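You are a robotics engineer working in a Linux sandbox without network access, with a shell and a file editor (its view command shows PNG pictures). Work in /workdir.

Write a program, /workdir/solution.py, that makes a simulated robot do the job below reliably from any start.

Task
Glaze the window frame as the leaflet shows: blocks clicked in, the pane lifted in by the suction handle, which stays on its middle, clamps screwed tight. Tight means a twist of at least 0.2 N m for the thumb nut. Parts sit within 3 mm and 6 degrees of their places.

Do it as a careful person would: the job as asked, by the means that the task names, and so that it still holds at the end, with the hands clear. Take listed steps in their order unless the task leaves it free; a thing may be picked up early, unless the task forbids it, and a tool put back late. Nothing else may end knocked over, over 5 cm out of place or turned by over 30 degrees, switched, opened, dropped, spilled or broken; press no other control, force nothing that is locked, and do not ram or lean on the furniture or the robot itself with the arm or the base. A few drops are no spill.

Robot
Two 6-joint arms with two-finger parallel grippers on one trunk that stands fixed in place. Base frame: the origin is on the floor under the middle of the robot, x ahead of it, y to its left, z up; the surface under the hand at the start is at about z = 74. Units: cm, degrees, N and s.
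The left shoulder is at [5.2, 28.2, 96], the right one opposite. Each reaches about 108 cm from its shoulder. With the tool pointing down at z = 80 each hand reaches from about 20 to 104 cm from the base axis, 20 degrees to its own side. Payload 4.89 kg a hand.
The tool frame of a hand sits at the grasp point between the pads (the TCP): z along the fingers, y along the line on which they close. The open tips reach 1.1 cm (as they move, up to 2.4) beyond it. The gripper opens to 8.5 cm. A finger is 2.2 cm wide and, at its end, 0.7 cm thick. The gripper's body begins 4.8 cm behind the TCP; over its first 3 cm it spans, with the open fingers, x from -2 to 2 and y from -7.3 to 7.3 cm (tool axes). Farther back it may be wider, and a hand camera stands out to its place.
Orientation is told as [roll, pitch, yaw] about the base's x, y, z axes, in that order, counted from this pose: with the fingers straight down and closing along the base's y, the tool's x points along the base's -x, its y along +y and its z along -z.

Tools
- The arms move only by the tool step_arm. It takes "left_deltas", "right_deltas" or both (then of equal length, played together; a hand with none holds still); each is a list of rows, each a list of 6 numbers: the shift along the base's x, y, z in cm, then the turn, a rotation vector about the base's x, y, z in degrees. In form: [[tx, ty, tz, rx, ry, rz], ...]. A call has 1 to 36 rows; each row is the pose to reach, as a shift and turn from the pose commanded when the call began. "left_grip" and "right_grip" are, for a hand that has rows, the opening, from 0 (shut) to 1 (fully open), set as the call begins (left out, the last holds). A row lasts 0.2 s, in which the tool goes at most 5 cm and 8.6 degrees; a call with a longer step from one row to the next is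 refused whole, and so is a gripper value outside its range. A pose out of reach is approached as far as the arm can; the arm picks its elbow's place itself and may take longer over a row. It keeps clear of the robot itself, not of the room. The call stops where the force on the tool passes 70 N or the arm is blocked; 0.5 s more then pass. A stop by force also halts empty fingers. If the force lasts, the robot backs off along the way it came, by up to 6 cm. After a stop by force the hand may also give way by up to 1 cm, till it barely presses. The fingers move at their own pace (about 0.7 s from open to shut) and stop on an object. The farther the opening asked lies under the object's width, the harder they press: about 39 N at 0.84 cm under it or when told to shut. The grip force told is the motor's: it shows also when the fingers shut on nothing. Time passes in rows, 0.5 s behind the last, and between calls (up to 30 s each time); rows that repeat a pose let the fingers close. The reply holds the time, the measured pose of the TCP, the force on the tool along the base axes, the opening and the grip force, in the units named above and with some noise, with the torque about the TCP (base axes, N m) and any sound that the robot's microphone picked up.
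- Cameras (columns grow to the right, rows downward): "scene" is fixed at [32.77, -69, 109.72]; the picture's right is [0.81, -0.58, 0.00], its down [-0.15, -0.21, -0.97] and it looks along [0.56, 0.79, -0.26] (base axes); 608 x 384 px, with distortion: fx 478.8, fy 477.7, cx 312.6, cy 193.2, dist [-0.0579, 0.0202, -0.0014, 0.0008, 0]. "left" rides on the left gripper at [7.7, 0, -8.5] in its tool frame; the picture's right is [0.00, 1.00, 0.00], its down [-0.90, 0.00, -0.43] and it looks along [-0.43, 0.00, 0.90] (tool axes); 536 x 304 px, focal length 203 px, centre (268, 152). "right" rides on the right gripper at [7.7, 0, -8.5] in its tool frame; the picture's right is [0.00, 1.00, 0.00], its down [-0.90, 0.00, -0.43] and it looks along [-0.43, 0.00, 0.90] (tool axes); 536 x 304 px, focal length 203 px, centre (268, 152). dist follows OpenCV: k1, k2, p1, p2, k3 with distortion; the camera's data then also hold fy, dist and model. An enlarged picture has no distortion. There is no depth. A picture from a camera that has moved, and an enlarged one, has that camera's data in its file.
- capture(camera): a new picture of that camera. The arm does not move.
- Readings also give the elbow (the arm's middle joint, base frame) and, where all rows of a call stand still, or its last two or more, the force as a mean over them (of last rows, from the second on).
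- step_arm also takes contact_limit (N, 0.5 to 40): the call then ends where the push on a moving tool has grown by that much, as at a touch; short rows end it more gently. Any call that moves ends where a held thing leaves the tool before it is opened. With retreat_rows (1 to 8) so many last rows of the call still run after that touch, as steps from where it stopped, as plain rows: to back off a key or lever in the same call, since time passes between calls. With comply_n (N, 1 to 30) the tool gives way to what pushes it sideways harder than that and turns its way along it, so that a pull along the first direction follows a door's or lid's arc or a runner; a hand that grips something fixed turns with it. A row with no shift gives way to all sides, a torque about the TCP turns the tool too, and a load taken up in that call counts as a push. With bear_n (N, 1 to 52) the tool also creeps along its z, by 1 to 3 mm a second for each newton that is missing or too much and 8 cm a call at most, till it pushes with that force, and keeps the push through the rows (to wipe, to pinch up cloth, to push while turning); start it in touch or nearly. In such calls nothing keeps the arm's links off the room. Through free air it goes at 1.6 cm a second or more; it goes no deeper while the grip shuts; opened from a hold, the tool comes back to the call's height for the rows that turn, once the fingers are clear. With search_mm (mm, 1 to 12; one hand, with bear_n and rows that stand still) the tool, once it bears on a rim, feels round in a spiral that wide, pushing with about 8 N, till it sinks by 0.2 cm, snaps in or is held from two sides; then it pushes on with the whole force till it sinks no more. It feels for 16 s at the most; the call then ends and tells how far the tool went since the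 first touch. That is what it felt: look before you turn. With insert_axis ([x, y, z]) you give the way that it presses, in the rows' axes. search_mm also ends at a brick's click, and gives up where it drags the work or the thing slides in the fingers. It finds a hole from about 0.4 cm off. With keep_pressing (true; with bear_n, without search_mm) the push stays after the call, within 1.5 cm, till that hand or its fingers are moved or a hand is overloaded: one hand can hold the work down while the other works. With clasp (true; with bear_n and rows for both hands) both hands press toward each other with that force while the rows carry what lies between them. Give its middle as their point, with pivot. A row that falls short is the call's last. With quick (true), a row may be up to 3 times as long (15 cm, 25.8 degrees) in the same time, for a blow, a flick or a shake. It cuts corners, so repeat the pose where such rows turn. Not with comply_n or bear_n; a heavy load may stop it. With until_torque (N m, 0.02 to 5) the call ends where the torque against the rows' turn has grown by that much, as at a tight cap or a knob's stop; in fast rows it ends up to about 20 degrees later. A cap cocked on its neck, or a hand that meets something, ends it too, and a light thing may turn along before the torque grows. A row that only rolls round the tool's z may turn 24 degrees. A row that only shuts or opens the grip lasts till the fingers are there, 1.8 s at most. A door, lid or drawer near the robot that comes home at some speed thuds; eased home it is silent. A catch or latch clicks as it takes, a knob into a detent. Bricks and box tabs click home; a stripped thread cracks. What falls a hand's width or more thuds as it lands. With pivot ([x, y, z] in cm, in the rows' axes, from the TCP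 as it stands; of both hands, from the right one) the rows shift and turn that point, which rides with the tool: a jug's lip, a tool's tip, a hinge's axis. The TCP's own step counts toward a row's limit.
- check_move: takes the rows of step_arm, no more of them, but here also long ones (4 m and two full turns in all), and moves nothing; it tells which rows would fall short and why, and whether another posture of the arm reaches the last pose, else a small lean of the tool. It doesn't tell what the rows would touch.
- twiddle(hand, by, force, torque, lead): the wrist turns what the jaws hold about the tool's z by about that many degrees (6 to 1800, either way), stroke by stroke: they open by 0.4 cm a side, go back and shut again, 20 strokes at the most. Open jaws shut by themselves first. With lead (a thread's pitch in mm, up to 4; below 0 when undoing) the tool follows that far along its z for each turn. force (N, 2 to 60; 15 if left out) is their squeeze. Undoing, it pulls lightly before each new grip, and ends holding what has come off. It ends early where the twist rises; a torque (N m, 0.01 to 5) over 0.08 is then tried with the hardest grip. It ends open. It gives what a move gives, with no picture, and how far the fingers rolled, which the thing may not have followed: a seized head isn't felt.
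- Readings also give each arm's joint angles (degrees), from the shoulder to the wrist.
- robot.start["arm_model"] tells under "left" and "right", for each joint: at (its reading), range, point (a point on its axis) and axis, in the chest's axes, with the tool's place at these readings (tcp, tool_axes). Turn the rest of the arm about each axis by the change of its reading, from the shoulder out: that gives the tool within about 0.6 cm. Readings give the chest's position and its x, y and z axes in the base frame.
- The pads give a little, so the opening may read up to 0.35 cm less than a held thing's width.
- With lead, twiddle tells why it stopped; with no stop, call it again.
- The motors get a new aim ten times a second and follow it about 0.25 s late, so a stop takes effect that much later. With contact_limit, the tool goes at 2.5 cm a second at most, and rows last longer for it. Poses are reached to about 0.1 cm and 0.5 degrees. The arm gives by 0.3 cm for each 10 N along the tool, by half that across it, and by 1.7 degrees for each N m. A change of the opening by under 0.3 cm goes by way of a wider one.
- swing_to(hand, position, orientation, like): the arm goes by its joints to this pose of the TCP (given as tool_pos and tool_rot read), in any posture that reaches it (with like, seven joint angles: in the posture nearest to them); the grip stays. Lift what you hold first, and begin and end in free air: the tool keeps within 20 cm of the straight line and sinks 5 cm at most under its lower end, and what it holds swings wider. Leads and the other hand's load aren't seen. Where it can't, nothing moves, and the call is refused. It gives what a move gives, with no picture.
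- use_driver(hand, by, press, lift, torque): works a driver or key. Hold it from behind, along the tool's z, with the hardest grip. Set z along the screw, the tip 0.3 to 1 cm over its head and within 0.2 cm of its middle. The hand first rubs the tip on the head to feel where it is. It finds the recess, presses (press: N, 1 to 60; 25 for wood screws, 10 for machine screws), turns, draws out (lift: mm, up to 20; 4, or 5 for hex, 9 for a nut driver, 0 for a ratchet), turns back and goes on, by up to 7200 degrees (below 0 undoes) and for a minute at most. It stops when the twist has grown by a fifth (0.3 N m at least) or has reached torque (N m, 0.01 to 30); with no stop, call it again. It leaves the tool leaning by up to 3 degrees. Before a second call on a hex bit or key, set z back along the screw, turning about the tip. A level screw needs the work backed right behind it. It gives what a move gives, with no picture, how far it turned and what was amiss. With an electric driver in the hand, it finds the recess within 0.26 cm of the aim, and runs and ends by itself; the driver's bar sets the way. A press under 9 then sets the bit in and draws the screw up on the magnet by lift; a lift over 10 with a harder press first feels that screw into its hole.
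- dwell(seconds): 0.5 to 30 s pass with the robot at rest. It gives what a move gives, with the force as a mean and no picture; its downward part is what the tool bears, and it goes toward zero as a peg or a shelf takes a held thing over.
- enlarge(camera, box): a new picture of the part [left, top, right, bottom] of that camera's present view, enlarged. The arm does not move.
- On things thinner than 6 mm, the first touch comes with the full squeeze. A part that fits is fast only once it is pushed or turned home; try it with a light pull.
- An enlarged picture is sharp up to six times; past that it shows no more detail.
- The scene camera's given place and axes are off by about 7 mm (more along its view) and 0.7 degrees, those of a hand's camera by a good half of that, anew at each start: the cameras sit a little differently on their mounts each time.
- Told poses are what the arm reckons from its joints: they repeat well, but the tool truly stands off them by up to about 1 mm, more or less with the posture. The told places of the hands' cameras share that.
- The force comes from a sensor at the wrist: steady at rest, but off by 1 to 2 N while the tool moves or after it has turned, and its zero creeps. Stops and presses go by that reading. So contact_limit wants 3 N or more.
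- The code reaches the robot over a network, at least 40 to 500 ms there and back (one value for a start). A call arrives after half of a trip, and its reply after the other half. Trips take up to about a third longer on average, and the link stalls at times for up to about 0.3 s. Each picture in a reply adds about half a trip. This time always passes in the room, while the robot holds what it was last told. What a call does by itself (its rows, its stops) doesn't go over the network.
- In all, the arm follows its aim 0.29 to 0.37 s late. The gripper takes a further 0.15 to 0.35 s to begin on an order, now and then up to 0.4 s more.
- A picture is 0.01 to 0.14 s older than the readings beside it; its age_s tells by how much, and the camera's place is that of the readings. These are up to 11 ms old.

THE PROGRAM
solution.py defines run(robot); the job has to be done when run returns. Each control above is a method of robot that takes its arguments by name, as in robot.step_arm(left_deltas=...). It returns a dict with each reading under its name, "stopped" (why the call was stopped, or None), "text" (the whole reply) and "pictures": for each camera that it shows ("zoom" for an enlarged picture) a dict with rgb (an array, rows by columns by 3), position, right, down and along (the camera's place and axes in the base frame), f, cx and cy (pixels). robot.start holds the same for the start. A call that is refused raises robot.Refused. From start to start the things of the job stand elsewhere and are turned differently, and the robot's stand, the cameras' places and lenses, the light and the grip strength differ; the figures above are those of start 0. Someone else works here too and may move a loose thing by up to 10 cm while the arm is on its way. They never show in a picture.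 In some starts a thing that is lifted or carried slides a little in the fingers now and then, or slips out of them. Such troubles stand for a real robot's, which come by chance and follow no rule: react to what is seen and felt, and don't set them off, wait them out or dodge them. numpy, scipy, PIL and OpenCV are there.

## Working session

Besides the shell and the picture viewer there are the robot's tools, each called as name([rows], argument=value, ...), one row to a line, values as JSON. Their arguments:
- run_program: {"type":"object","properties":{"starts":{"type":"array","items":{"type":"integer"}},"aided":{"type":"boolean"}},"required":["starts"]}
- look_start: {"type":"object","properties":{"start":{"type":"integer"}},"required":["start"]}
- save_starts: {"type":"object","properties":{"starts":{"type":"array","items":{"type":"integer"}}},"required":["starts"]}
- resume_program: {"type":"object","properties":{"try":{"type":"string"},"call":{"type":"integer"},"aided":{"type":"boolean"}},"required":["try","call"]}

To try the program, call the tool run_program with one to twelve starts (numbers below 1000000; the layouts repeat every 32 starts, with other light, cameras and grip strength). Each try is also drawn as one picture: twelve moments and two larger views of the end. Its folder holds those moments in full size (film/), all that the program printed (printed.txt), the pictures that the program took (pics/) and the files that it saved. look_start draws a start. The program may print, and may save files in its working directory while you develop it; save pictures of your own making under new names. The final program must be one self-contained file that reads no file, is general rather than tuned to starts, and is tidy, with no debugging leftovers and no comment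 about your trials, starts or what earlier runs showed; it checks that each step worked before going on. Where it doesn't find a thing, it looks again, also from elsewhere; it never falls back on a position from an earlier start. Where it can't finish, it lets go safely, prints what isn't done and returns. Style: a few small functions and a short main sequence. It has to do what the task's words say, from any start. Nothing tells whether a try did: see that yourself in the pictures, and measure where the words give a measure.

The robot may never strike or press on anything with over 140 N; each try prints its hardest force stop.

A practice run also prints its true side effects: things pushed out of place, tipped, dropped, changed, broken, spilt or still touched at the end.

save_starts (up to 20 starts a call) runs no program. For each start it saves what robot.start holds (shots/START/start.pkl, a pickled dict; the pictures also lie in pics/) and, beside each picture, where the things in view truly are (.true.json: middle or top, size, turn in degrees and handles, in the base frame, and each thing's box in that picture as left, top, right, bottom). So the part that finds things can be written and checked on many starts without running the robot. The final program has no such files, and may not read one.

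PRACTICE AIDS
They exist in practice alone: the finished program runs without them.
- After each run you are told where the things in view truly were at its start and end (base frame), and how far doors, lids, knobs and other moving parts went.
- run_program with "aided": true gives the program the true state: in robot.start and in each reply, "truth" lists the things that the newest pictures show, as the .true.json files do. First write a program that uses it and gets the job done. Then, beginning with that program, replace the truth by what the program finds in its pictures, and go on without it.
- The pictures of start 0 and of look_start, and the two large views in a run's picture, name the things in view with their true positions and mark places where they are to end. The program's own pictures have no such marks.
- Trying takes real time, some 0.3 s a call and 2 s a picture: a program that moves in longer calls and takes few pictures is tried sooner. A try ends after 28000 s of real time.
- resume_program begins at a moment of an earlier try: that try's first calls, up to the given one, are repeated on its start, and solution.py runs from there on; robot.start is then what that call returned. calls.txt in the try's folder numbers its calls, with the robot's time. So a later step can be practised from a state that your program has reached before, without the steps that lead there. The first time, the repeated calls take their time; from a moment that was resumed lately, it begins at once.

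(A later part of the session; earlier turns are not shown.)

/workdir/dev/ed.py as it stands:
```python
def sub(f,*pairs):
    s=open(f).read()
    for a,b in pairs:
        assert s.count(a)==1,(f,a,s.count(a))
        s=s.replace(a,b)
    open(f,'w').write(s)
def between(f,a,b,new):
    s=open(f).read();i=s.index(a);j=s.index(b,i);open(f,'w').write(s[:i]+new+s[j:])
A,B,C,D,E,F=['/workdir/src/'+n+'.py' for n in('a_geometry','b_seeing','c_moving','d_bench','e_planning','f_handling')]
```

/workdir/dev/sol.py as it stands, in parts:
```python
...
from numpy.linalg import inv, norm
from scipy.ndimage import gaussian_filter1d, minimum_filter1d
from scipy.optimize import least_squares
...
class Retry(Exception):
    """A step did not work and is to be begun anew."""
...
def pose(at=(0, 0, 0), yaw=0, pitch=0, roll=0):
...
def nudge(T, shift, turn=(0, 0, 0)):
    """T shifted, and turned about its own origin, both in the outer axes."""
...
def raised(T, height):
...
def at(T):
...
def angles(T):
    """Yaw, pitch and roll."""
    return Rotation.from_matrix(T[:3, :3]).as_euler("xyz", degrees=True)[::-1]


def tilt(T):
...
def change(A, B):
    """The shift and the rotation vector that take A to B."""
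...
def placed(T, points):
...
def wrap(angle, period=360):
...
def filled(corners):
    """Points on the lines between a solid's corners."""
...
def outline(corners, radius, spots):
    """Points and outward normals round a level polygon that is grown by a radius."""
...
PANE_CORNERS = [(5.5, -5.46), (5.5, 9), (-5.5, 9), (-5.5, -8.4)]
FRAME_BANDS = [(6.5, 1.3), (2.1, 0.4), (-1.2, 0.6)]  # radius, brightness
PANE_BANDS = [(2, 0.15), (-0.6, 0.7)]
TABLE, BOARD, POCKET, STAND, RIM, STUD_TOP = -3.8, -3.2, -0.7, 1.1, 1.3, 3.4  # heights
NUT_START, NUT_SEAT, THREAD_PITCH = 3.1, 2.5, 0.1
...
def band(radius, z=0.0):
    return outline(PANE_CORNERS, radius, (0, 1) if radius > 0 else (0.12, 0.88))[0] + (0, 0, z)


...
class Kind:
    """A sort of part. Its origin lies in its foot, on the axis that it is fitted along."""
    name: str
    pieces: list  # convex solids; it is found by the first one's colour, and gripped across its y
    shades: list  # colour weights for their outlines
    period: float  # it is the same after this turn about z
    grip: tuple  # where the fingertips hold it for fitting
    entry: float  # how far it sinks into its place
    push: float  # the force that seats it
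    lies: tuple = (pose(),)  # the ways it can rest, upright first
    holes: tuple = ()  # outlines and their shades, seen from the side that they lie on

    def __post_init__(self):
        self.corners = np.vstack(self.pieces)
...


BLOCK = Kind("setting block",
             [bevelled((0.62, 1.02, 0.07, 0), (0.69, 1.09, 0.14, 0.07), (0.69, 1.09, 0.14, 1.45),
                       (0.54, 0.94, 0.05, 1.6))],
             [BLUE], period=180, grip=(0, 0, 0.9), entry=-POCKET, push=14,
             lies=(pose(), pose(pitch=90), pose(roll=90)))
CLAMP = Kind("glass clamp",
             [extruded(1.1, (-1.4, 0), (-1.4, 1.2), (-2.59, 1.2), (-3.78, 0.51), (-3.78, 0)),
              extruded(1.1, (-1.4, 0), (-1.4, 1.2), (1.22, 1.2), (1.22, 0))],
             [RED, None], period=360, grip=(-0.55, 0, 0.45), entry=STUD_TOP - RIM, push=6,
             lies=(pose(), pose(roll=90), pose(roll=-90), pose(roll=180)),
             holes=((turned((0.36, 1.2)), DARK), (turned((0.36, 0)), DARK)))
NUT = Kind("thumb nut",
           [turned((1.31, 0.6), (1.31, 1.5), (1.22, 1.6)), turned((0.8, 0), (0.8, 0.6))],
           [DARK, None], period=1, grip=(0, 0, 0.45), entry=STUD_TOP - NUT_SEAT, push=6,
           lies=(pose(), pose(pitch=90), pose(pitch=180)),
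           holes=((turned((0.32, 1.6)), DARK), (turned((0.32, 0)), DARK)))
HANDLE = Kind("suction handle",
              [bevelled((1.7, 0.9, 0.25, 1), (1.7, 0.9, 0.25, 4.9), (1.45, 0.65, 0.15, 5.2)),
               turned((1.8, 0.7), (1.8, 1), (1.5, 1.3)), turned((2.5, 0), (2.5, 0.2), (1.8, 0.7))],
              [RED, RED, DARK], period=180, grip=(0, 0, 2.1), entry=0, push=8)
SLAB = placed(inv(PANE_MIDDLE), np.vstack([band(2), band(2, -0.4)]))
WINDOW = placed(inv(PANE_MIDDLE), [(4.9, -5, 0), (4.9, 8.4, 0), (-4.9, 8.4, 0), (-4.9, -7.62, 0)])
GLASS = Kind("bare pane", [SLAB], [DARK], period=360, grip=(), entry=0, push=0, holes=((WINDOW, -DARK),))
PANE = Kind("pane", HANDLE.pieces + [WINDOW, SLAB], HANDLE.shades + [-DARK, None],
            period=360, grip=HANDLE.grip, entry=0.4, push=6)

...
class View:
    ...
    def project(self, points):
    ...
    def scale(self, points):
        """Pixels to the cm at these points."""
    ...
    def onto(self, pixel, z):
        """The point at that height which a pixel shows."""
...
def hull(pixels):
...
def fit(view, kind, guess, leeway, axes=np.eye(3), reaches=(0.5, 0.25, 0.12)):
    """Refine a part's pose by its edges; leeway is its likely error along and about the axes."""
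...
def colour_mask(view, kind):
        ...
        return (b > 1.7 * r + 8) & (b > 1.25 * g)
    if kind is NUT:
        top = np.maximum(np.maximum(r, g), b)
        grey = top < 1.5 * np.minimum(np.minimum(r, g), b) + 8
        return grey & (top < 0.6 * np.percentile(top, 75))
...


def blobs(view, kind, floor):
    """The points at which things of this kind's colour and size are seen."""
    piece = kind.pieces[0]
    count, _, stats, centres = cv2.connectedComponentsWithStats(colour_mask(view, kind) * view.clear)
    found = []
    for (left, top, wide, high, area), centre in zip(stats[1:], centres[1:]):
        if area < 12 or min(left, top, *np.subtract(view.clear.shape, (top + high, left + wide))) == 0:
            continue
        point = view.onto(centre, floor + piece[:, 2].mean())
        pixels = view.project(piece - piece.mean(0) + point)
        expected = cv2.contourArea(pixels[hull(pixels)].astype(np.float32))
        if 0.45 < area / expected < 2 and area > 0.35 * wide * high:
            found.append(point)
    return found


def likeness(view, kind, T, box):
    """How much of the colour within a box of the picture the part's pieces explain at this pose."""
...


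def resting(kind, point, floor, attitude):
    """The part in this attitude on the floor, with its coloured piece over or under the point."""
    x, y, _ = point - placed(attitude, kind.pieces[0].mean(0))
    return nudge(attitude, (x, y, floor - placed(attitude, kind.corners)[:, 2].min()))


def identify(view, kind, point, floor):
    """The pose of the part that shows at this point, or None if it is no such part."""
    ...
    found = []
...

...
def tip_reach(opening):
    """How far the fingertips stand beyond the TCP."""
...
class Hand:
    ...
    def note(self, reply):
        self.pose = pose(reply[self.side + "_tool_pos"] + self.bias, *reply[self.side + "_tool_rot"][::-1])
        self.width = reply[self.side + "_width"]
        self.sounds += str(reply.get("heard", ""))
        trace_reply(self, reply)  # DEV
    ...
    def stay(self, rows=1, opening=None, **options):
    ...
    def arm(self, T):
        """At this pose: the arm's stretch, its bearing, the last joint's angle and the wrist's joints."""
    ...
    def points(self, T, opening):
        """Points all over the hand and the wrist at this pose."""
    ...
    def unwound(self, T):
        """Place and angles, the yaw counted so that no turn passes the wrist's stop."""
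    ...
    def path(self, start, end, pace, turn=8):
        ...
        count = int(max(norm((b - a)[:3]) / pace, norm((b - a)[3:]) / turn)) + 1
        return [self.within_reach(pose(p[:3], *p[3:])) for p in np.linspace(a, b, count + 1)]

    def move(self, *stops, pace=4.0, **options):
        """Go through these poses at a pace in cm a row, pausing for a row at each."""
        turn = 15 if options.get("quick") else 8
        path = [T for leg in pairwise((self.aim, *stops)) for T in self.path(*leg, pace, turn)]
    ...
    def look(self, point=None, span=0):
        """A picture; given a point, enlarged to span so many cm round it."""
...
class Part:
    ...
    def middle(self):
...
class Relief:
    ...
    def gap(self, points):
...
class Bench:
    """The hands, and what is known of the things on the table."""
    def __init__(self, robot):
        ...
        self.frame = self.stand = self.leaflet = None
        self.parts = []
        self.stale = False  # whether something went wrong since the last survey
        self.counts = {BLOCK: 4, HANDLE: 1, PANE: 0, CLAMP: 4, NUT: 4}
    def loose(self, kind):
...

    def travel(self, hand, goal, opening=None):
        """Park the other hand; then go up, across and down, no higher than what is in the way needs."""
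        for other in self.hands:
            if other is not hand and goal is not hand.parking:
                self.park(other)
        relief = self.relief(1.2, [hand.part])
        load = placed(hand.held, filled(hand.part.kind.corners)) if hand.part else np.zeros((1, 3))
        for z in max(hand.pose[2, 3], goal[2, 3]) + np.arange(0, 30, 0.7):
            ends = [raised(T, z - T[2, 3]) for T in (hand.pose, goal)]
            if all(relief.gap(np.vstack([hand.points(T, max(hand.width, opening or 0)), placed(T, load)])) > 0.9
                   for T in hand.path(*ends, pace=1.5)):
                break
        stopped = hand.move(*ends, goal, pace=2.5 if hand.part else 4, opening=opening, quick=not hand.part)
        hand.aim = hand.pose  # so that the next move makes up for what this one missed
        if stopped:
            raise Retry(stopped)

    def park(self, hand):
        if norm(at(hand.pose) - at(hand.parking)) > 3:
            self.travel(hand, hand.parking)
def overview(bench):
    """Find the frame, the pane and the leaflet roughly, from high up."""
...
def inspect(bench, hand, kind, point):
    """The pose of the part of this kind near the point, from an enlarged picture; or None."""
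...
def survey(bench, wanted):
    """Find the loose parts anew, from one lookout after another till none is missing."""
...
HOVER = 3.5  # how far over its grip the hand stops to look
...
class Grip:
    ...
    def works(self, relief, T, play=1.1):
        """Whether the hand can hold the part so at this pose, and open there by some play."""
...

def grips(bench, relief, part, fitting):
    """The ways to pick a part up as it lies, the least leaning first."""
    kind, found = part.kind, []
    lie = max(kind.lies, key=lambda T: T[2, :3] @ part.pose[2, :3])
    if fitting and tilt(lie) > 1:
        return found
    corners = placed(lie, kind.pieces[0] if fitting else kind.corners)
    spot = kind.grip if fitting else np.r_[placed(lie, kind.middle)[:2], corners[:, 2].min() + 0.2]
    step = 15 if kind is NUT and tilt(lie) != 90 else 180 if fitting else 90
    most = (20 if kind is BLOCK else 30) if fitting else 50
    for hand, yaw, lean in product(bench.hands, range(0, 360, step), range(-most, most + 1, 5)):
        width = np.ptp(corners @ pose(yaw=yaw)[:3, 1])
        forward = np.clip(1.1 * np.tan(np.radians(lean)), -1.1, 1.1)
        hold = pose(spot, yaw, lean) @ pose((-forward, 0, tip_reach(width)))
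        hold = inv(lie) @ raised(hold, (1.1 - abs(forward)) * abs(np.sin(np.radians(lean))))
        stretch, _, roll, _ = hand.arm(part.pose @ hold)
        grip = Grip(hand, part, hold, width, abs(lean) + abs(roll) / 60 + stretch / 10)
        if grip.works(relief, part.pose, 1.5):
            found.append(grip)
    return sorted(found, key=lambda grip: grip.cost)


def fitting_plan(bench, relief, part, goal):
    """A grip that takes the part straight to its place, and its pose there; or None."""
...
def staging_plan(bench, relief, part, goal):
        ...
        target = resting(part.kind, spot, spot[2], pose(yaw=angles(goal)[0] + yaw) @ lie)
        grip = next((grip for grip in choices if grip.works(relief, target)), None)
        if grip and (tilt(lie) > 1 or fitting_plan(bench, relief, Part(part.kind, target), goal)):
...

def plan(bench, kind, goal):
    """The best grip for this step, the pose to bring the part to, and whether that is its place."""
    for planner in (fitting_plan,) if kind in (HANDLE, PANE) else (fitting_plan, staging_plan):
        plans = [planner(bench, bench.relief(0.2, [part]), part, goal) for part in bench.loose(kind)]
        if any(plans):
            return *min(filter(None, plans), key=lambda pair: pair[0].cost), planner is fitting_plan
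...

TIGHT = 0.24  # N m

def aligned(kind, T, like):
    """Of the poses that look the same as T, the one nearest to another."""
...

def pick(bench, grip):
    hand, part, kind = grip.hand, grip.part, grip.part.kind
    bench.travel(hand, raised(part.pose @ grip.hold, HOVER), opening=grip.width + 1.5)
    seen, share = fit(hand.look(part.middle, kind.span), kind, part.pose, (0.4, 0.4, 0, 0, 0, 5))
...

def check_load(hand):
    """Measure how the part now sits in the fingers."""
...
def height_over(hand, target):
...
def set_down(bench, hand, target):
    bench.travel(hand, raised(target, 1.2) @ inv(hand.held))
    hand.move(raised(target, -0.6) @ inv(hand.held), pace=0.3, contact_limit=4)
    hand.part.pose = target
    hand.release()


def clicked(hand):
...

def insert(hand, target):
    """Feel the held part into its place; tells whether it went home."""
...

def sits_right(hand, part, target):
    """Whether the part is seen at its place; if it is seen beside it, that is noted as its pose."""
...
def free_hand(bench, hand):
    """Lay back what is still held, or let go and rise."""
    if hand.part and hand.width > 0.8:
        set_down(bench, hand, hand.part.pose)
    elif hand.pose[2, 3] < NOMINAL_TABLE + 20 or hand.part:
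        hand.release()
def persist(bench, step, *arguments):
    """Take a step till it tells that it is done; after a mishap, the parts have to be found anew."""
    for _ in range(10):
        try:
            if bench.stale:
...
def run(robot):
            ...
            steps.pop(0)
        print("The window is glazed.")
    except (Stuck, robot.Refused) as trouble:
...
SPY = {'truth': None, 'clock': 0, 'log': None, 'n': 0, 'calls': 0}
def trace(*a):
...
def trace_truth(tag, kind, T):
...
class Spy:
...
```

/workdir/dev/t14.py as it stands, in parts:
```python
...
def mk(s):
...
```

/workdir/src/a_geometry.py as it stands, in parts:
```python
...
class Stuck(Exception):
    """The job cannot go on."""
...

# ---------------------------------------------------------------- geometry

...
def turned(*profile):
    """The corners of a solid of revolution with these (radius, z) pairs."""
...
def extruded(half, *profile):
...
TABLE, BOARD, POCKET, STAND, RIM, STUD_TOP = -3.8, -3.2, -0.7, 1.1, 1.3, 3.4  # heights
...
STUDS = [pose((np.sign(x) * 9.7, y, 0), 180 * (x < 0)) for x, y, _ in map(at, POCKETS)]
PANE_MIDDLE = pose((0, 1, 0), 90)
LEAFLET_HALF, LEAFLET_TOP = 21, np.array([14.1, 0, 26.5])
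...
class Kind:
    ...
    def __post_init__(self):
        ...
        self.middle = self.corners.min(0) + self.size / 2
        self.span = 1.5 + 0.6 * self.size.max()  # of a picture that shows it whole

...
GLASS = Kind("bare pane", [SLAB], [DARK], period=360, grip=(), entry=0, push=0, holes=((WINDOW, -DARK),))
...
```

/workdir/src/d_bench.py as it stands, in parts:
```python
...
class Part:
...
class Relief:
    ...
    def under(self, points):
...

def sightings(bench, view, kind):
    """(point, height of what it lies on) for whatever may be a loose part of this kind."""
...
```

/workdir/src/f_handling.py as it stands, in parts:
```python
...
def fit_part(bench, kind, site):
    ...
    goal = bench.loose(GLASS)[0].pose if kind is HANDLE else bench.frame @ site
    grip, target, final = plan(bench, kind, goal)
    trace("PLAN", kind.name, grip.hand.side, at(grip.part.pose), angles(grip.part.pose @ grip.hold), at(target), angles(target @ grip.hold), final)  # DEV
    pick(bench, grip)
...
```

View /workdir/tmp/m.png

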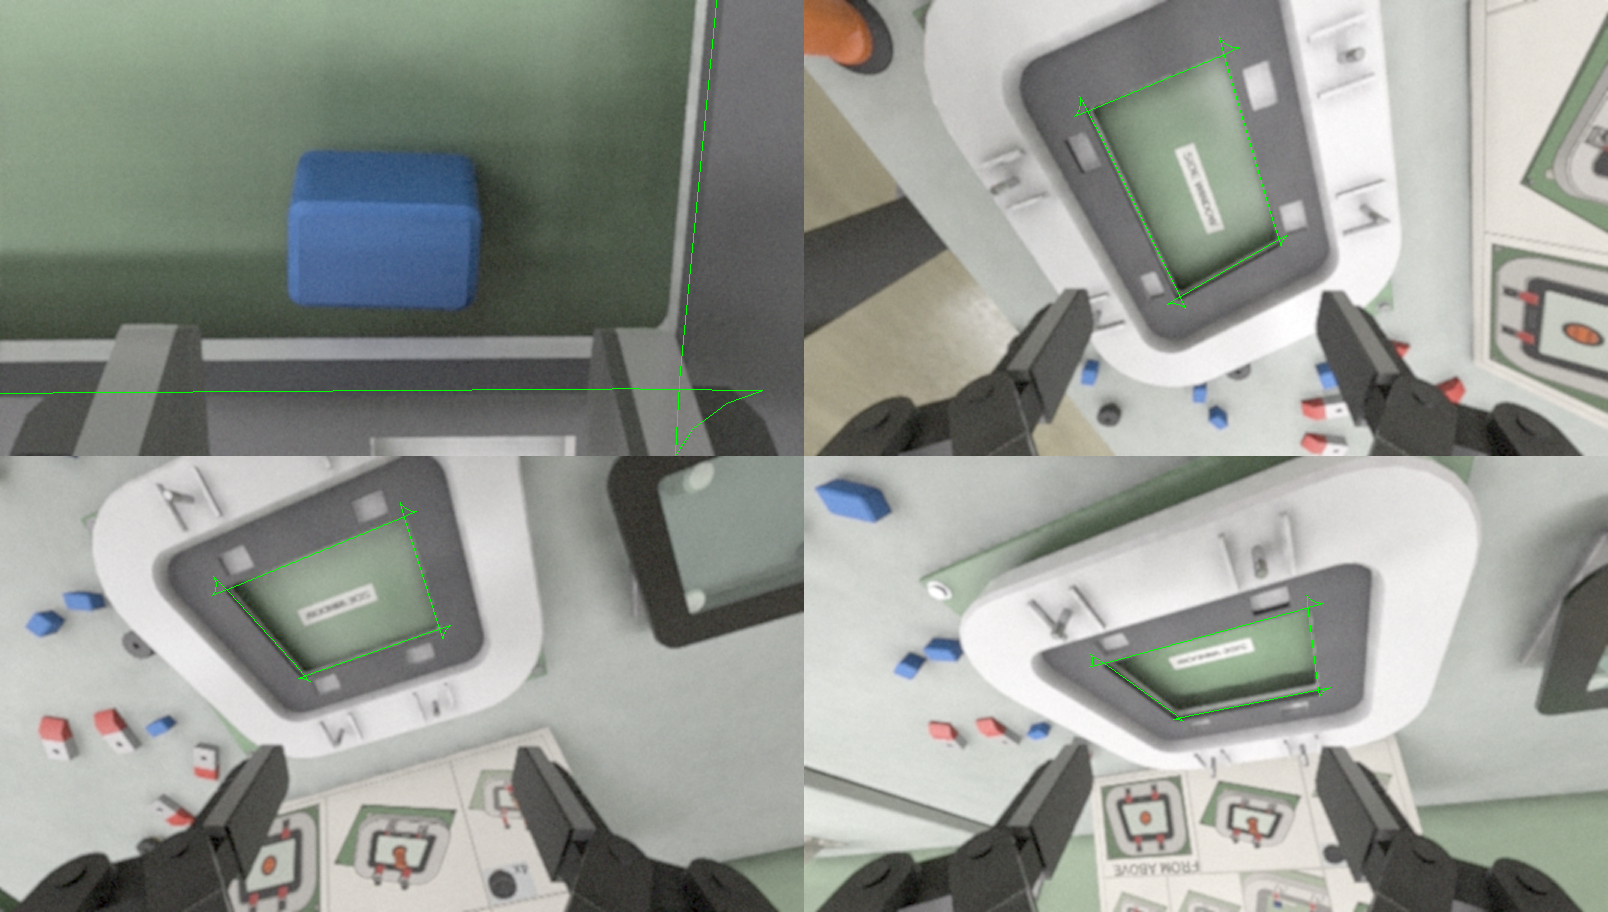

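```bash
cd /workdir && cat > dev/e21.py <<'EOF'
import sys;sys.path.insert(0,'dev')
from ed import *
sub(A,('''    return Rotation.from_matrix(T[:3, :3]).as_euler("xyz", degrees=True)[::-1]
''','''    return np.degrees(np.arctan2((T[1, 0], -T[2, 0], T[2, 1]), (T[0, 0], norm(T[2, 1:3]), T[2, 2])))
'''),
("gaussian_filter1d, minimum_filter1d","gaussian_filter1d, maximum_filter1d, minimum_filter1d"),
("-3.8, -3.2, -0.7","-3.8, -3.0, -0.7"),
('''    return outline(PANE_CORNERS, radius, (0, 1) if radius > 0 else (0.12, 0.88))[0] + (0, 0, z)
''','''    if radius > 0:
        return outline(PANE_CORNERS, radius, (0, 1))[0] + (0, 0, z)
    return np.c_[PANE_CORNERS + radius * MITRES, np.full(4, z)]
'''),
("FRAME_BANDS =","MITRES = np.array([(1, -0.77), (1, 1), (-1, 1), (-1, -1.3)])\nFRAME_BANDS ="),
("[(4.9, -5, 0), (4.9, 8.4, 0), (-4.9, 8.4, 0), (-4.9, -7.62, 0)]","band(-0.6)"),
("    push: float  # the force that seats it\n","    home: float  # how far over its place it may come to rest\n    push: float  # the force that seats it\n"),
("entry=-POCKET, push=14","entry=-POCKET, home=0.3, push=12"),
("entry=STUD_TOP - RIM, push=6","entry=STUD_TOP - RIM, home=0.28, push=6"),
("entry=STUD_TOP - NUT_SEAT, push=6","entry=STUD_TOP - NUT_SEAT, home=0.75, push=5"),
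("entry=0, push=8","entry=0, home=0.5, push=8"),("entry=0, push=0, holes","entry=0, home=0, push=0,\n             holes"),("entry=0.4, push=6","entry=0.4, home=0.2, push=6"))
sub(C,('''        self.width = reply[self.side + "_width"]
''','''        self.width, self.twist = reply[self.side + "_width"], reply[self.side + "_ft_torque"][2]
        if self.width < 0.5 or "left the tool" in str(reply.get("stopped")):
            self.part = None
'''),
("np.linspace(a, b, count + 1)]","np.linspace(a, b, count + 1)[1:]]"),
("in cm a row, pausing for a row at each.","in cm a row."))
between(D,"    def travel(self","    def park(",'''    def travel(self, hand, goal, opening=None):
        """Park the other hand; then go over to the goal, no higher than what is in the way needs."""
        for other in self.hands:
            if other is not hand and goal is not hand.parking:
                self.park(other)
        relief, width = self.relief(1.5, [hand.part]), max(hand.width, opening or 0)
        load = placed(hand.held, filled(hand.part.kind.corners)) if hand.part else np.zeros((1, 3))
        way = [hand.pose] + hand.path(hand.pose, goal, pace=2.5)
        gaps = [relief.gap(np.vstack([hand.points(T, width), placed(T, load)])) for T in way]
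        z = maximum_filter1d([T[2, 3] + max(0.9 - gap, 0) for T, gap in zip(way, gaps)], 3 if hand.part else 7)
        z = np.minimum(np.maximum.accumulate(z), np.maximum.accumulate(z[::-1])[::-1])
        way = [raised(T, height - T[2, 3]) for T, height in zip(way, z)]
        stopped = hand.move(way[0], *way[::1 if hand.part else 2], way[-1], way[-1], goal,
                            pace=3 if hand.part else 6, opening=opening, quick=not hand.part)
        hand.aim = hand.pose  # so that the next move makes up for what this one missed
        if stopped:
            raise Retry(stopped)

''')
sub(C,("turn = 15 if options","turn = 17 if options"))
between(E,"def grips(","def fitting_plan",'''def grips(bench, relief, part, fitting):
    """The ways to pick a part up as it lies, the least leaning first."""
    kind, found = part.kind, []
    lie = max(kind.lies, key=lambda T: T[2, :3] @ part.pose[2, :3])
    if fitting and tilt(lie) > 1:
        return found
    corners = placed(lie, kind.pieces[0] if fitting else kind.corners)
    spot = kind.grip if fitting else np.r_[placed(lie, kind.middle)[:2], corners[:, 2].min() + 0.2]
    step = 15 if kind is NUT and abs(lie[2, 2]) > 0.9 else 180 if fitting else 90
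    most = (20 if kind is BLOCK else 30) if fitting else 50
    for hand, yaw, lean in product(bench.hands, range(0, 360, step), range(-most, most + 1, 5)):
        width = np.ptp(corners @ pose(yaw=yaw)[:3, 1])
        forward = 1.1 * np.tan(np.radians(lean)) * fitting
        hold = pose(spot, yaw, lean) @ pose((-forward, 0, tip_reach(width)))
        hold = inv(lie) @ raised(hold, (1.1 - abs(forward)) * abs(np.sin(np.radians(lean))))
        stretch, _, roll, _ = hand.arm(part.pose @ hold)
        grip = Grip(hand, part, hold, width, abs(lean) + abs(roll) / 60 + stretch / 10)
        if grip.works(relief, part.pose, 1.5):
            found.append(grip)
    return sorted(found, key=lambda grip: grip.cost)


''')
sub(E,("if grip.works(relief, target)), None)","if grip.works(relief, raised(target, 0.3))), None)"),
('''    for planner in (fitting_plan,) if kind in (HANDLE, PANE) else (fitting_plan, staging_plan):
        plans = [planner(bench, bench.relief(0.2, [part]), part, goal) for part in bench.loose(kind)]
''','''    in_the_way = [part for part in bench.loose(kind) if norm(part.middle - at(goal)) < 5]
    for planner in (fitting_plan,) if kind in (HANDLE, PANE) else (fitting_plan, staging_plan):
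        plans = [planner(bench, bench.relief(0.2, [part]), part, goal) for part in in_the_way or bench.loose(kind)]
'''))
between(F,"def pick(","def check_load",'''def approach(bench, grip):
    """Go over the part and look at it again; tells whether the grip still suits it."""
    hand, part, kind = grip.hand, grip.part, grip.part.kind
    bench.travel(hand, raised(part.pose @ grip.hold, HOVER), opening=grip.width + 1.5)
    seen, share = fit(hand.look(part.middle, kind.span), kind, part.pose, (0.4, 0.4, 0, 0, 0, 5))
    trace("hover", change(part.pose, seen), share)  # DEV
    if share < 0.7:
        seen = inspect(bench, hand, kind, part.middle)
    if seen is None:
        raise Retry(f"the {kind.name} is not where it was")
    before, part.pose = part.pose, aligned(kind, seen, part.pose)
    trace_truth("hover", kind, part.pose)  # DEV
    return norm(change(before, part.pose)[:3]) < 0.8 and norm(change(before, part.pose)[3:]) < 12


def pick(grip):
    hand, part = grip.hand, grip.part
    over = raised(part.pose @ grip.hold, HOVER - 0.3)
    if hand.move(over, over, part.pose @ grip.hold, contact_limit=8):
        raise Retry(f"the fingers met something on their way to the {part.kind.name}")
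    hand.stay(opening=0)
    if abs(hand.width - grip.width) > 0.35:
        raise Retry(f"the fingers did not get hold of the {part.kind.name}")
    hand.part, hand.held = part, inv(grip.hold)


''')
between(F,"def insert(","def sits_right",'''def press(hand, target):
    """Lower the held part till it bears; tells whether it is home."""
    kind = hand.part.kind
    hand.move(raised(hand.aim, -height_over(hand, target) - 0.8), pace=0.15, contact_limit=kind.push)
    trace("press", kind.name, change(target, hand.pose @ hand.held))  # DEV
    if not hand.part:
        raise Retry(f"the {kind.name} slipped out of the fingers")
    return height_over(hand, target) < kind.home and (kind is not BLOCK or clicked(hand))


def insert(hand, target):
    """Bring the held part into its place, feeling for it if need be; tells whether it went home."""
    kind, hand.sounds = hand.part.kind, ""
    hand.move(raised(target, kind.entry + 0.5) @ inv(hand.held), pace=0.4)
    if hand.part and press(hand, target):
        return True
    if hand.part:
        hand.stay(3, bear_n=kind.push, search_mm=4, insert_axis=[0, 0, -1])
    return hand.part and press(hand, target)


def screw(bench, hand, target):
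    """Run the held nut down in strokes till it bears the twist, and a short, slow stroke confirms that."""
    grip, relief = Grip(hand, hand.part, inv(hand.held), hand.width, 0), bench.relief(0.2, [hand.part])
    arc = next((turn for turn in range(64, 240, 8) if not grip.works(relief, target @ pose(yaw=-turn - 8))), 240)
    seat, hand.part = nudge(target, change(target, hand.pose @ hand.held)[:3] * (1, 1, 0)), None

    def holding(turn, total):
        height = max(NUT_START - NUT_SEAT - total / 360 * THREAD_PITCH, 0)
        return raised(seat, height) @ pose(yaw=-turn) @ grip.hold

    total, drift, tight = 0, 0, 0
    while total < 10 * 360:
        zero, limit = hand.twist, float(TWIST + np.clip(drift, -0.04, 0.12))
        turns = range(0, 60, 3) if tight else range(0, arc + 1, 8)
        stopped = hand.step([holding(turn, total + turn) for turn in turns], until_torque=limit)
        turn = hand.unwound(holding(0, 0))[3] - hand.unwound(hand.pose)[3]
        hand.stay(opening=grip.width + 1.1)
        total, drift = total + max(turn, 30), hand.twist - zero  # the sensor's zero shifts as the wrist turns
        tight = tight + 1 if "torque" in str(stopped) and limit - drift > TIGHT else 0
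        if stopped: trace("stroke", turn, limit, limit - drift)  # DEV
        if tight == 2 or SPY.get("short") and total > 400:  # DEV
            trace("screwed", total, arc, turn)  # DEV
            return True  # DEV
        if tight == 2:
            return True
        hand.step([holding(back, total) for back in (*np.arange(turn, 0, -16), 0)], quick=True)
        hand.aim = hand.pose
        hand.step([holding(0, total)] * 4, opening=0)
        if abs(hand.width - grip.width) > 0.35:
            raise Retry("the nut came off its stud")
    return False


''')
sub(F,("TIGHT = 0.24  # N m","TIGHT, TWIST = 0.21, 0.25  # N m: what a nut has to bear, and what it is turned with"),
('''    if kind is NUT:
        screw(bench, hand, target)
''','''    if kind is NUT and not screw(bench, hand, target):
        bench.faults.append("a nut did not come tight")
'''),
('''    pick(bench, grip)
    (place if final else set_down)(bench, grip.hand, target)
''','''    if approach(bench, grip):
        pick(grip)
        (place if final else set_down)(bench, grip.hand, target)
'''),
("    for _ in range(10):\n        try:","    for _ in range(16):\n        try:"),
("    if hand.part and hand.width > 0.8:\n","    if hand.part:\n"),(" + 20 or hand.part:"," + 20:"),
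('''    hand.move(raised(target, -0.6) @ inv(hand.held), pace=0.3, contact_limit=4)
    hand.part.pose = target
''','''    hand.part.pose = target
    hand.move(raised(target, -0.6) @ inv(hand.held), pace=0.3, contact_limit=4)
'''),
('print("The window is glazed.")','print("All parts are fitted.", *bench.faults, sep=" But ")'))
sub(D,("        self.parts = []\n","        self.parts, self.faults = [], []\n"))
EOF
python3 dev/e21.py && cat >> dev/spy.py <<'EOF'
def inject(robot, probs):
    """Practice only: let parts go at random moments of a carry."""
    rng = np.random.default_rng(int(abs(sum(robot.start['left_tool_pos']) * 1000)) + SEED)
    old = Hand.step
    def step(h, poses, opening=None, **o):
        if h.part and o == {'quick': False} and len(poses) > 5 and not getattr(inject, 'last', 0) and rng.random() < probs.get(h.part.kind.name, 0):
            k = int(rng.integers(1, len(poses) - 1)); name = h.part.kind.name
            s = old(h, poses[:k])
            if s: return s
            old(h, (poses[k:] + [poses[-1]] * 5)[:5], opening=h.width + 0.5)
            h.part = None; old(h, [h.aim], opening=0); trace('INJECT', name, k, len(poses), at(h.pose)); inject.last = 1
            return 'INJECTED: the held thing left the tool'
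        if 'contact_limit' in o and h.part and o['contact_limit'] > 4: inject.last = 0
        return old(h, poses, opening, **o)
    Hand.step = step
SEED = 0
EOF
cat > dev/build.sh <<'EOF'
cd /workdir
if [ "$1" = final ]; then cat src/[a-f]_*.py | grep -v '# DEV' > solution.py; else cat src/[a-f]_*.py dev/spy.py $1 > solution.py; fi
cat src/[a-f]_*.py dev/spy.py > dev/sol.py
python3 -c "import solution" && wc -l solution.py
EOF
cat > dev/x_rake.py <<'EOF'
def run(robot):
    robot = Spy(robot); bench = Bench(robot); overview(bench)
    for hand in bench.hands: persist(bench, gauge, hand)
    survey(bench, BLOCK); hand = bench.right
    for kind, n, off, force, across in ((BLOCK, 0, 0, 4, 0), (BLOCK, 1, 1.0, 4, 0), (BLOCK, 2, 1.3, 4, 90), (BLOCK, 3, 1.3, 4, 45), (NUT, 0, 0, 4, 0), (NUT, 1, 1.2, 4, 0), (CLAMP, 0, 0, 4, 90)):
        part = sorted(bench.loose(kind), key=lambda p: p.middle[0])[n]
        yaw = wrap(angles(part.pose)[0] + across, 180); d = pose(yaw=yaw)[:3, 0]
        H = pose(np.r_[part.middle[:2], part.pose[2, 3] + kind.size[2] + tip_reach(0)] + d * off, yaw)
        bench.travel(hand, raised(H, 2), opening=0); hand.look(); trace_truth('before', kind, part.pose)
        hand.move(raised(H, -1), pace=0.2, contact_limit=force)
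        hand.move(nudge(hand.aim, 3 * d), pace=0.3, bear_n=force)
        hand.move(raised(hand.pose, 4)); hand.look(); trace('dir', d, off, across); trace_truth('after', kind, part.pose)
EOF
sh dev/build.sh dev/x_rake.py
```

```text
1144 solution.py
```

run_program(starts=[11], aided=true)

```text
start 11: the program ran to its end; ended at 138 s after 91 calls; force stops 0; side effects: none; picture: runs/015_start11/film.png
truly, at the start (base frame, cm): black-edged pane middle [84.5, 26.3, 78.7], turned -90.0 degrees; suction handle middle [61.3, 13.7, 76.6], turned 79.0 degrees; glass clamp middle [91.6, -24.0, 74.6], turned 73.0 degrees; glass clamp middle [86.8, -37.8, 74.6], turned 8.0 degrees; glass clamp middle [97.3, -45.0, 74.6], turned 178.0 degrees; glass clamp middle [81.2, -48.4, 74.6], turned -123.0 degrees; setting block middle [79.0, -25.7, 74.8], turned -103.0 degrees; thumb nut middle [68.8, -37.7, 74.8], turned 50.0 degrees; setting block middle [75.4, -24.3, 74.8], turned 80.0 degrees; thumb nut middle [63.3, -4.3, 74.8], turned -127.0 degrees; setting block middle [70.4, -30.6, 74.8], turned 179.0 degrees; thumb nut middle [62.8, -17.9, 74.8], turned 128.0 degrees; setting block middle [89.7, -29.4, 74.8], turned 116.0 degrees; thumb nut middle [78.0, -41.4, 74.8], turned 163.0 degrees
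truly, at the end (base frame, cm): black-edged pane middle [84.5, 26.3, 78.7], turned -90.0 degrees; suction handle middle [61.3, 13.7, 76.6], turned 79.0 degrees; glass clamp middle [92.0, -23.1, 74.6], turned 77.0 degrees; glass clamp middle [86.8, -37.8, 74.6], turned 8.0 degrees; glass clamp middle [97.3, -45.0, 74.6], turned 178.0 degrees; glass clamp middle [82.8, -46.1, 74.6], turned -123.0 degrees; setting block middle [80.5, -26.0, 74.8], turned -107.0 degrees; thumb nut middle [68.8, -37.7, 74.8], turned 50.0 degrees; setting block middle [76.9, -24.5, 74.7], turned 79.0 degrees; thumb nut middle [64.0, -3.8, 75.1], turned -121.0 degrees; setting block middle [70.5, -27.7, 74.8], turned 179.0 degrees; thumb nut middle [65.4, -17.2, 74.8], turned 128.0 degrees; setting block middle [91.2, -28.7, 74.7], turned 128.0 degrees; thumb nut middle [78.0, -41.4, 74.8], turned 163.0 degrees
```

```bash
cd /workdir && cat > dev/e22.py <<'EOF'
import sys;sys.path.insert(0,'dev')
from ed import *
between(B,"def blobs(","def likeness",'''def blobs(view, kind, floor):
    """The pixels at which things of this kind's colour and about its size are seen."""
    piece = kind.pieces[0]
    _, _, stats, centres = cv2.connectedComponentsWithStats(colour_mask(view, kind) * view.clear)
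    for (left, top, wide, high, area), centre in zip(stats[1:], centres[1:]):
        if area < 12 or min(left, top, *np.subtract(view.clear.shape, (top + high, left + wide))) == 0:
            continue
        pixels = view.project(piece - kind.centre + view.onto(centre, floor + kind.centre[2]))
        expected = cv2.contourArea(pixels[hull(pixels)].astype(np.float32))
        if 0.3 < area / expected < 2.6 and area > 0.35 * wide * high:
            yield centre


''')
between(B,"def identify(","# ------",'''def identify(view, kind, spots):
    """The pose of the part that shows at one of these (point, floor, doubt), or None if it is no such part."""
    point = spots[0][0]
    reach = 1.25 * norm(kind.corners - kind.centre, axis=1).max() * view.scale(point)
    box = np.clip(view.project(point) + [[-reach], [reach]], 0, view.rgb.shape[1::-1]).astype(int)
    found = []
    for (point, floor, doubt), lie in product(spots, kind.lies):
        guesses = [resting(kind, point, floor, pose(yaw=yaw) @ lie) for yaw in range(0, 360, 10)]
        guess = max(guesses, key=lambda T: likeness(view, kind, T, box))
        for height, slope, askew in ((0, 0, 0), (0.3, 5, 0.2)):
            T, share = fit(view, kind, guess, (0.5, 0.5, height, slope, slope, 15))
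            found.append((share + likeness(view, kind, T, box) - doubt - askew - 0.1 * (tilt(lie) > 1), share, T))
    _, share, T = max(found, key=lambda entry: entry[0])
    trace("identify", kind.name, at(T), angles(T), share)  # DEV
    if share > 0.55: trace_truth("ident", kind, T)  # DEV
    return T if share > 0.55 else None


''')
sub(B,("placed(attitude, kind.pieces[0].mean(0))","placed(attitude, kind.centre)"))
sub(A,("        self.span =","        self.centre = self.pieces[0].mean(0)  # of its coloured piece\n        self.span ="))
between(D,"def sightings(","# ------",'''def sightings(bench, view, kind, known):
    """For each thing that may be a part of this kind, but none of those known: where it may lie."""
    relief = bench.relief(0, [part for part in bench.parts if part.kind not in (GLASS, PANE)])
    paper = view.project(placed(bench.leaflet, extruded(LEAFLET_HALF, (0, 0), LEAFLET_TOP[::2])))
    paper = paper[hull(paper)].astype(np.float32)
    known = [placed(part.pose, kind.centre) for part in known if part.kind is kind]
    for pixel in blobs(view, kind, bench.frame[2, 3] + TABLE):
        if (cv2.pointPolygonTest(paper, pixel.tolist(), True) > 0
                or any(norm(view.project(p) - pixel) < view.scale(p) for p in known)):
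            continue
        spots = []
        for floor in bench.frame[2, 3] + np.array([RIM, 0, BOARD, TABLE]):
            point = view.onto(pixel, floor + kind.centre[2])
            support = np.mean(abs(relief.under(point + turned((0.3, 0), (1.3, 0))) - floor) < 0.29)
            if np.all(abs(point - at(bench.frame))[:2] < (36, 64)) and (support or kind is PANE):
                spots.append((point, floor, 0.1 * (1 - support)))
        if spots:
            yield spots


def inspect(bench, hand, kind, point, known):
    """The pose of the part of this kind near the point, from an enlarged picture; or None."""
    view = hand.look(point, kind.span)
    seen = sightings(bench, view, kind, known)
    spots = min(seen, key=lambda spots: norm(view.project(spots[0][0]) - view.project(point)), default=None)
    return spots and identify(view, kind, spots)


def survey(bench, wanted):
    """Find the loose parts anew, from one lookout after another till none is missing."""
    bench.parts = [part for part in bench.parts if part.fitted or part.kind is GLASS]
    lookouts = [(bench.right, -12, -25, 0), (bench.right, -12, -25, -32), (bench.left, -12, 20, 0),
                (bench.left, -2, 0, -10), (bench.left, -2, 28, -25), (bench.right, 2, -12, -30),
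                (bench.right, -2, -36, -20), (bench.right, -16, -40, 0), (bench.right, -16, -5, 0)]
    for hand, x, y, pitch in lookouts:
        missing = [kind for kind, count in bench.counts.items()
                   if sum(part.kind is kind for part in bench.parts) < count]
        if not missing:
            break
        bench.travel(hand, pose(at(bench.frame) + (x, y, 26), 0, pitch), opening=0)
        view = hand.look()
        for kind in missing:
            for spots in sightings(bench, view, kind, bench.parts):
                T = inspect(bench, hand, kind, spots[0][0], bench.parts)
                if T is not None:
                    bench.parts.append(Part(kind, T))
    if not bench.loose(wanted):
        raise Stuck(f"no {wanted.name} was found")
    bench.stale = False


''')
sub(F,("inspect(bench, hand, kind, part.middle)","inspect(bench, hand, kind, part.middle, [other for other in bench.parts if other is not part])"))
between(E,"def plan(","# ------",'''def raking_plan(bench, relief, part, _):
    """A press of the shut fingertips that drags the part out of a tight spot, and its pose then; or None."""
    corners = placed(part.pose, part.kind.corners) - part.middle
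    for share, distance, way in product((0, 0.5, 1), (1, 2, 3.5, 5), range(0, 360, 45)):
        ahead = pose(yaw=way)[:3, 0]
        target = nudge(part.pose, ahead * distance)
        tips = part.middle + ahead * share * (max(corners @ ahead) + 0.4) + (0, 0, corners[:, 2].max())
        if relief.gap(placed(target, part.kind.corners)) < -0.3:
            continue
        for lean, hand, yaw in product((0, -15, -30), bench.hands, (0, 45, -45, 90, -90)):
            hold = inv(part.pose) @ pose(tips, yaw, lean) @ pose((0, 0, tip_reach(0)))
            grip = Grip(hand, part, hold, 0, 0)
            if grip.works(relief, part.pose, 0) and grip.works(relief, target, 0):
                if grips(bench, relief, Part(part.kind, nudge(target, -0.4 * ahead)), False):
                    return grip, target
                break
    return None


def plan(bench, kind, goal):
    """The first sort of plan that there is for this step, its best grip and the pose that it aims at."""
    parts = [part for part in bench.loose(kind) if norm(part.middle - at(goal)) < 5] or bench.loose(kind)
    for planner in (fitting_plan,) if kind is PANE else (fitting_plan, staging_plan, raking_plan):
        plans = [planner(bench, bench.relief(0.2, [part]), part, goal) for part in parts]
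        if any(plans):
            return planner, *min(filter(None, plans), key=lambda pair: pair[0].cost)
    raise Retry(f"no {kind.name} is within reach")


''')
sub(F,("grip, target, final = plan(","planner, grip, target = plan("),("angles(target @ grip.hold), final)","angles(target @ grip.hold), planner.__name__, 'tilts', tilt(grip.part.pose), tilt(target))"),
('''    if approach(bench, grip):
        pick(grip)
        (place if final else set_down)(bench, grip.hand, target)
''','''    if not approach(bench, grip):
        return False
    if planner is raking_plan:
        rake(grip, target)
    else:
        pick(grip)
        (place if planner is fitting_plan else set_down)(bench, grip.hand, target)
'''),
("def pick(grip):",'''def rake(grip, target):
    hand, part = grip.hand, grip.part
    hand.stay(opening=0)
    if hand.move(raised(part.pose @ grip.hold, -1), pace=0.3, contact_limit=4):
        hand.move(nudge(hand.aim, at(target) - at(part.pose)), pace=0.3, bear_n=4)
        part.pose = target
    hand.move(raised(hand.pose, HOVER))


def pick(grip):'''))
EOF
python3 dev/e22.py && cat > dev/x_drop.py <<'EOF'
real_run = run
def run(robot):
    SPY['short'] = 1
    inject(robot, {'setting block': 0.6, 'glass clamp': 0.4, 'thumb nut': 0.5})
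    real_run(robot)
EOF
sh dev/build.sh dev/x_drop.py; cat dev/t14.py
```

```text
1171 solution.py
# offline planner test on the true layouts
from ld import *
import types
KINDS={k.name:k for k in(BLOCK,CLAMP,NUT,HANDLE)}
LEAF={0:(105.1,22.7,-8),1:(105,-6.5,15),2:(101,12,2.5),3:(105.5,3,11),5:(105.9,21,-5),6:(108,-17,-9)}
def mk(s):
    r=types.SimpleNamespace(start=pickle.load(open(f'shots/{s}/start.pkl','rb')))
    b=Bench(r);TR=truths(s)
    p=[t for t in TR if 'pane' in t['name']][0]['centre']
    b.frame=pose((p[0]-4,p[1]-31.3,77.8));b.stand=pose((p[0],p[1]-.3,78.9))
    x,y,a=LEAF.get(s,(b.frame[0,3]+22,b.frame[1,3]+5,0));b.leaflet=pose((x,y,74),a)
    b.parts=[Part(PANE,b.stand@PANE_MIDDLE)]
    for t in TR:
        k=KINDS.get(t['name'])
        if k: b.parts.append(Part(k,pose(t['centre'],t['yaw']-(0 if k is HANDLE else 90))@pose(-k.middle)))
    return b
steps = [(BLOCK, p) for p in POCKETS]+[(HANDLE, None), (PANE, raised(PANE_MIDDLE, RIM))]+[(CLAMP, raised(s, RIM)) for s in STUDS]+[(NUT, raised(s, NUT_SEAT)) for s in STUDS]
def sim(b):
    out=[];tm=0
    for k,site in steps:
        goal=b.loose(PANE)[0].pose if k is HANDLE else b.frame@site
        for i in range(4):
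            t=time.time()
            try: g,T,fin=plan(b,k,goal)
            except Retry as e: out.append(f'FAIL({k.name} {[(at(p.pose).round(),angles(p.pose).round()) for p in b.loose(k)]})');break
            tm=max(tm,time.time()-t)
            out.append(f"{k.name.split()[-1][0]}{g.hand.side[0].upper()}{angles(g.part.pose@g.hold)[1]:.0f}"+('' if fin else '>'))
            g.part.pose=T;g.part.fitted=fin
            if fin:break
    return ' '.join(out).replace('-0','0'),round(tm,1)
if __name__=='__main__':
    for s in range(16):
        b=mk(s);print(s,at(b.frame)[:2],*sim(b),flush=True)
```

```bash
cd /workdir && sed -i 's/try: g,T,fin=plan(b,k,goal)/try: pl,g,T=plan(b,k,goal);fin=pl is fitting_plan/' dev/t14.py && cat > dev/t21.py <<'EOF'
from t14 import *
from multiprocessing import Pool
def one(i):
    rng=np.random.default_rng(i);b=mk(int(rng.integers(16)))
    k=[BLOCK,CLAMP,NUT][i%3]
    b.parts=[p for p in b.parts if p.kind is not k and (k is BLOCK or p.kind is NUT)]
    if k is not BLOCK: b.parts.append(Part(PANE,b.frame@raised(PANE_MIDDLE,RIM),True))
    if k is NUT: b.parts+=[Part(CLAMP,b.frame@raised(s,RIM),True) for s in STUDS]
    r=b.relief(0)
    while True:
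        p=placed(b.frame,(rng.uniform(-14,14),rng.uniform(-22,12),0)) if i%2 else placed(b.frame,(rng.uniform(-6,6),rng.uniform(-8,8),0))
        li=int(rng.integers(len(k.lies)));T=resting(k,p,r.under(p),pose(yaw=rng.uniform(0,360))@k.lies[li])
        if r.gap(placed(T,filled(k.corners)))>-.05: break
    part=Part(k,T);b.parts.append(part);goal=b.frame@[s for kk,s in steps if kk is k][rng.integers(4)]
    out=f'{k.name} lie{li} {(part.middle-at(b.frame)).round(1)} fx{b.frame[0,3]:.0f}:';t=time.time()
    for n in range(6):
        try: pl,g,T=plan(b,k,goal)
        except Retry: out+=' FAIL';break
        out+=f' {pl.__name__[:4]}{angles(g.part.pose@g.hold)[1]:.0f}/{angles(T@g.hold)[1]:.0f}'
        if pl is fitting_plan: break
        part.pose=T
    else: out+=' LOOP'
    return out+f' {time.time()-t:.1f}s'
if __name__=='__main__':
    with Pool(8) as P: R=P.map(one,range(int(sys.argv[1])))
    print('\n'.join(R[:14]));print(len(R),'raked',sum('raki' in r for r in R),'max t',max(float(r.split()[-1][:-1]) for r in R));print('\n'.join(r for r in R if 'FAIL' in r or 'LOOP' in r))
EOF
nproc; export OMP_NUM_THREADS=1; time python3 dev/t21.py 240 | cut -c1-150 | head -60
```

```text
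2
setting block lie1 [-2.7 -7.3  0.7] fx80: stag-0/-0 stag-25/65 fitt-0/-0 3.7s
glass clamp lie2 [ 13.9 -17.5  -2.7] fx80: stag-5/-5 stag-0/-0 stag-0/-0 stag-0/-0 stag-0/-0 stag-0/-0 LOOP 21.7s
thumb nut lie0 [-2.4  5.   2.1] fx80: fitt-5/-5 2.1s
setting block lie1 [-11.4  -7.3   2. ] fx80: stag-35/55 fitt-0/-0 0.7s
glass clamp lie3 [1.3 8.3 1.9] fx80: stag-25/65 stag-0/-0 stag-0/-0 stag-0/-0 stag-0/-0 stag-0/-0 LOOP 23.6s
thumb nut lie2 [ 9.6 -8.7  2.1] fx80: stag-45/43 stag-45/45 fitt-0/-0 12.3s
setting block lie1 [-1.9 -2.1 -2.3] fx80: stag30/30 stag-25/65 fitt-0/-0 2.1s
glass clamp lie2 [11.3  5.7  2.4] fx80: stag-30/60 fitt10/10 1.0s
thumb nut lie0 [ 5.8 -2.9  3.3] fx80: fitt-0/-0 1.3s
setting block lie2 [-6.  -1.5  1.1] fx86: stag15/15 stag-45/45 fitt-0/-0 1.2s
glass clamp lie3 [-2.7  6.3  1.9] fx80: stag-25/65 stag-30/60 fitt-0/-0 5.5s
thumb nut lie1 [-10.2   9.2   2.6] fx86: stag-35/55 fitt-20/-20 21.3s
setting block lie0 [ 5.4 -5.   0.8] fx80: stag-0/-0 fitt-0/-0 0.7s
glass clamp lie3 [9.9 6.9 4. ] fx80: stag-50/40 stag-30/60 fitt5/5 5.5s
240 raked 24 max t 51.2
glass clamp lie2 [ 13.9 -17.5  -2.7] fx80: stag-5/-5 stag-0/-0 stag-0/-0 stag-0/-0 stag-0/-0 stag-0/-0 LOOP 21.7s
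glass clamp lie3 [1.3 8.3 1.9] fx80: stag-25/65 stag-0/-0 stag-0/-0 stag-0/-0 stag-0/-0 stag-0/-0 LOOP 23.6s
glass clamp lie1 [ 13.1 -12.2  -1.9] fx80: raki-15/-15 stag-5/-5 stag-0/-0 stag-0/-0 stag-0/-0 stag-0/-0 LOOP 15.3s
glass clamp lie3 [5.9 4.5 1.9] fx80: raki-0/-0 raki-0/-0 stag-35/55 stag-0/-0 stag-0/-0 stag-0/-0 LOOP 16.1s
glass clamp lie2 [  4.2 -20.9  -2.7] fx86: stag-0/-0 stag-0/-0 stag-0/-0 stag-0/-0 stag-0/-0 stag-0/-0 LOOP 22.6s
glass clamp lie2 [-12.1 -22.4  -2.7] fx86: stag-0/-0 stag-0/-0 stag-0/-0 stag-0/-0 stag-0/-0 stag-0/-0 LOOP 22.5s
glass clamp lie3 [ 10.5 -13.3  -2.4] fx80: raki-0/-0 raki-0/-0 raki-0/-0 raki-15/-15 stag-25/65 stag-30/60 LOOP 13.9s
glass clamp lie2 [ 1.4 -4.8  2.4] fx86: stag-0/-0 stag-0/-0 stag-0/-0 stag-0/-0 stag-0/-0 stag-0/-0 LOOP 23.2s
glass clamp lie3 [-6.8 -5.7  1.9] fx86: raki0/0 raki0/0 stag-25/65 stag-0/-0 stag-0/-0 stag-0/-0 LOOP 15.6s
glass clamp lie2 [ 3.5 -4.7  2.4] fx80: stag-0/-0 stag-0/-0 stag-0/-0 stag-0/-0 stag-0/-0 stag-0/-0 LOOP 14.6s
glass clamp lie2 [ 2.3 -3.5  2.4] fx80: stag-5/-5 stag-0/-0 stag-0/-0 stag-0/-0 stag-0/-0 stag-0/-0 LOOP 19.1s
glass clamp lie1 [10.6 -7.4  2.4] fx80: stag-20/-20 stag-0/-0 stag-0/-0 stag-0/-0 stag-0/-0 stag-0/-0 LOOP 13.8s
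glass clamp lie3 [-5.4 -9.3  1.9] fx86: stag-25/65 stag-0/-0 stag-0/-0 stag-0/-0 stag-0/-0 stag-0/-0 LOOP 10.0s
glass clamp lie1 [-4.6 -3.6  2.4] fx80: stag-0/-0 stag-0/-0 stag-0/-0 stag-0/-0 stag-0/-0 stag-0/-0 LOOP 16.7s
glass clamp lie2 [-5.6 -6.8  2.4] fx80: stag-0/-0 stag-0/-0 stag-0/-0 stag-0/-0 stag-0/-0 stag-0/-0 LOOP 17.5s
glass clamp lie1 [ 2.5 12.5  2.4] fx86: stag-5/-5 stag-0/-0 stag-0/-0 stag-0/-0 stag-0/-0 stag-0/-0 LOOP 9.6s
glass clamp lie3 [-7.1  7.2  1.9] fx86: stag-25/65 stag-0/-0 stag-0/-0 stag-0/-0 stag-0/-0 stag-0/-0 LOOP 9.6s
glass clamp lie3 [5.6 1.8 1.9] fx80: raki-0/-0 stag-25/65 stag-0/-0 stag-0/-0 stag-0/-0 stag-0/-0 LOOP 12.3s
glass clamp lie3 [  4.8 -16.1  -2.4] fx86: raki-15/-15 raki-15/-15 raki-15/-15 raki-15/-15 raki-15/-15 stag-25/65 LOOP 1.6s
real	3m9.616s
user	5m54.513s
sys	0m1.668s
```

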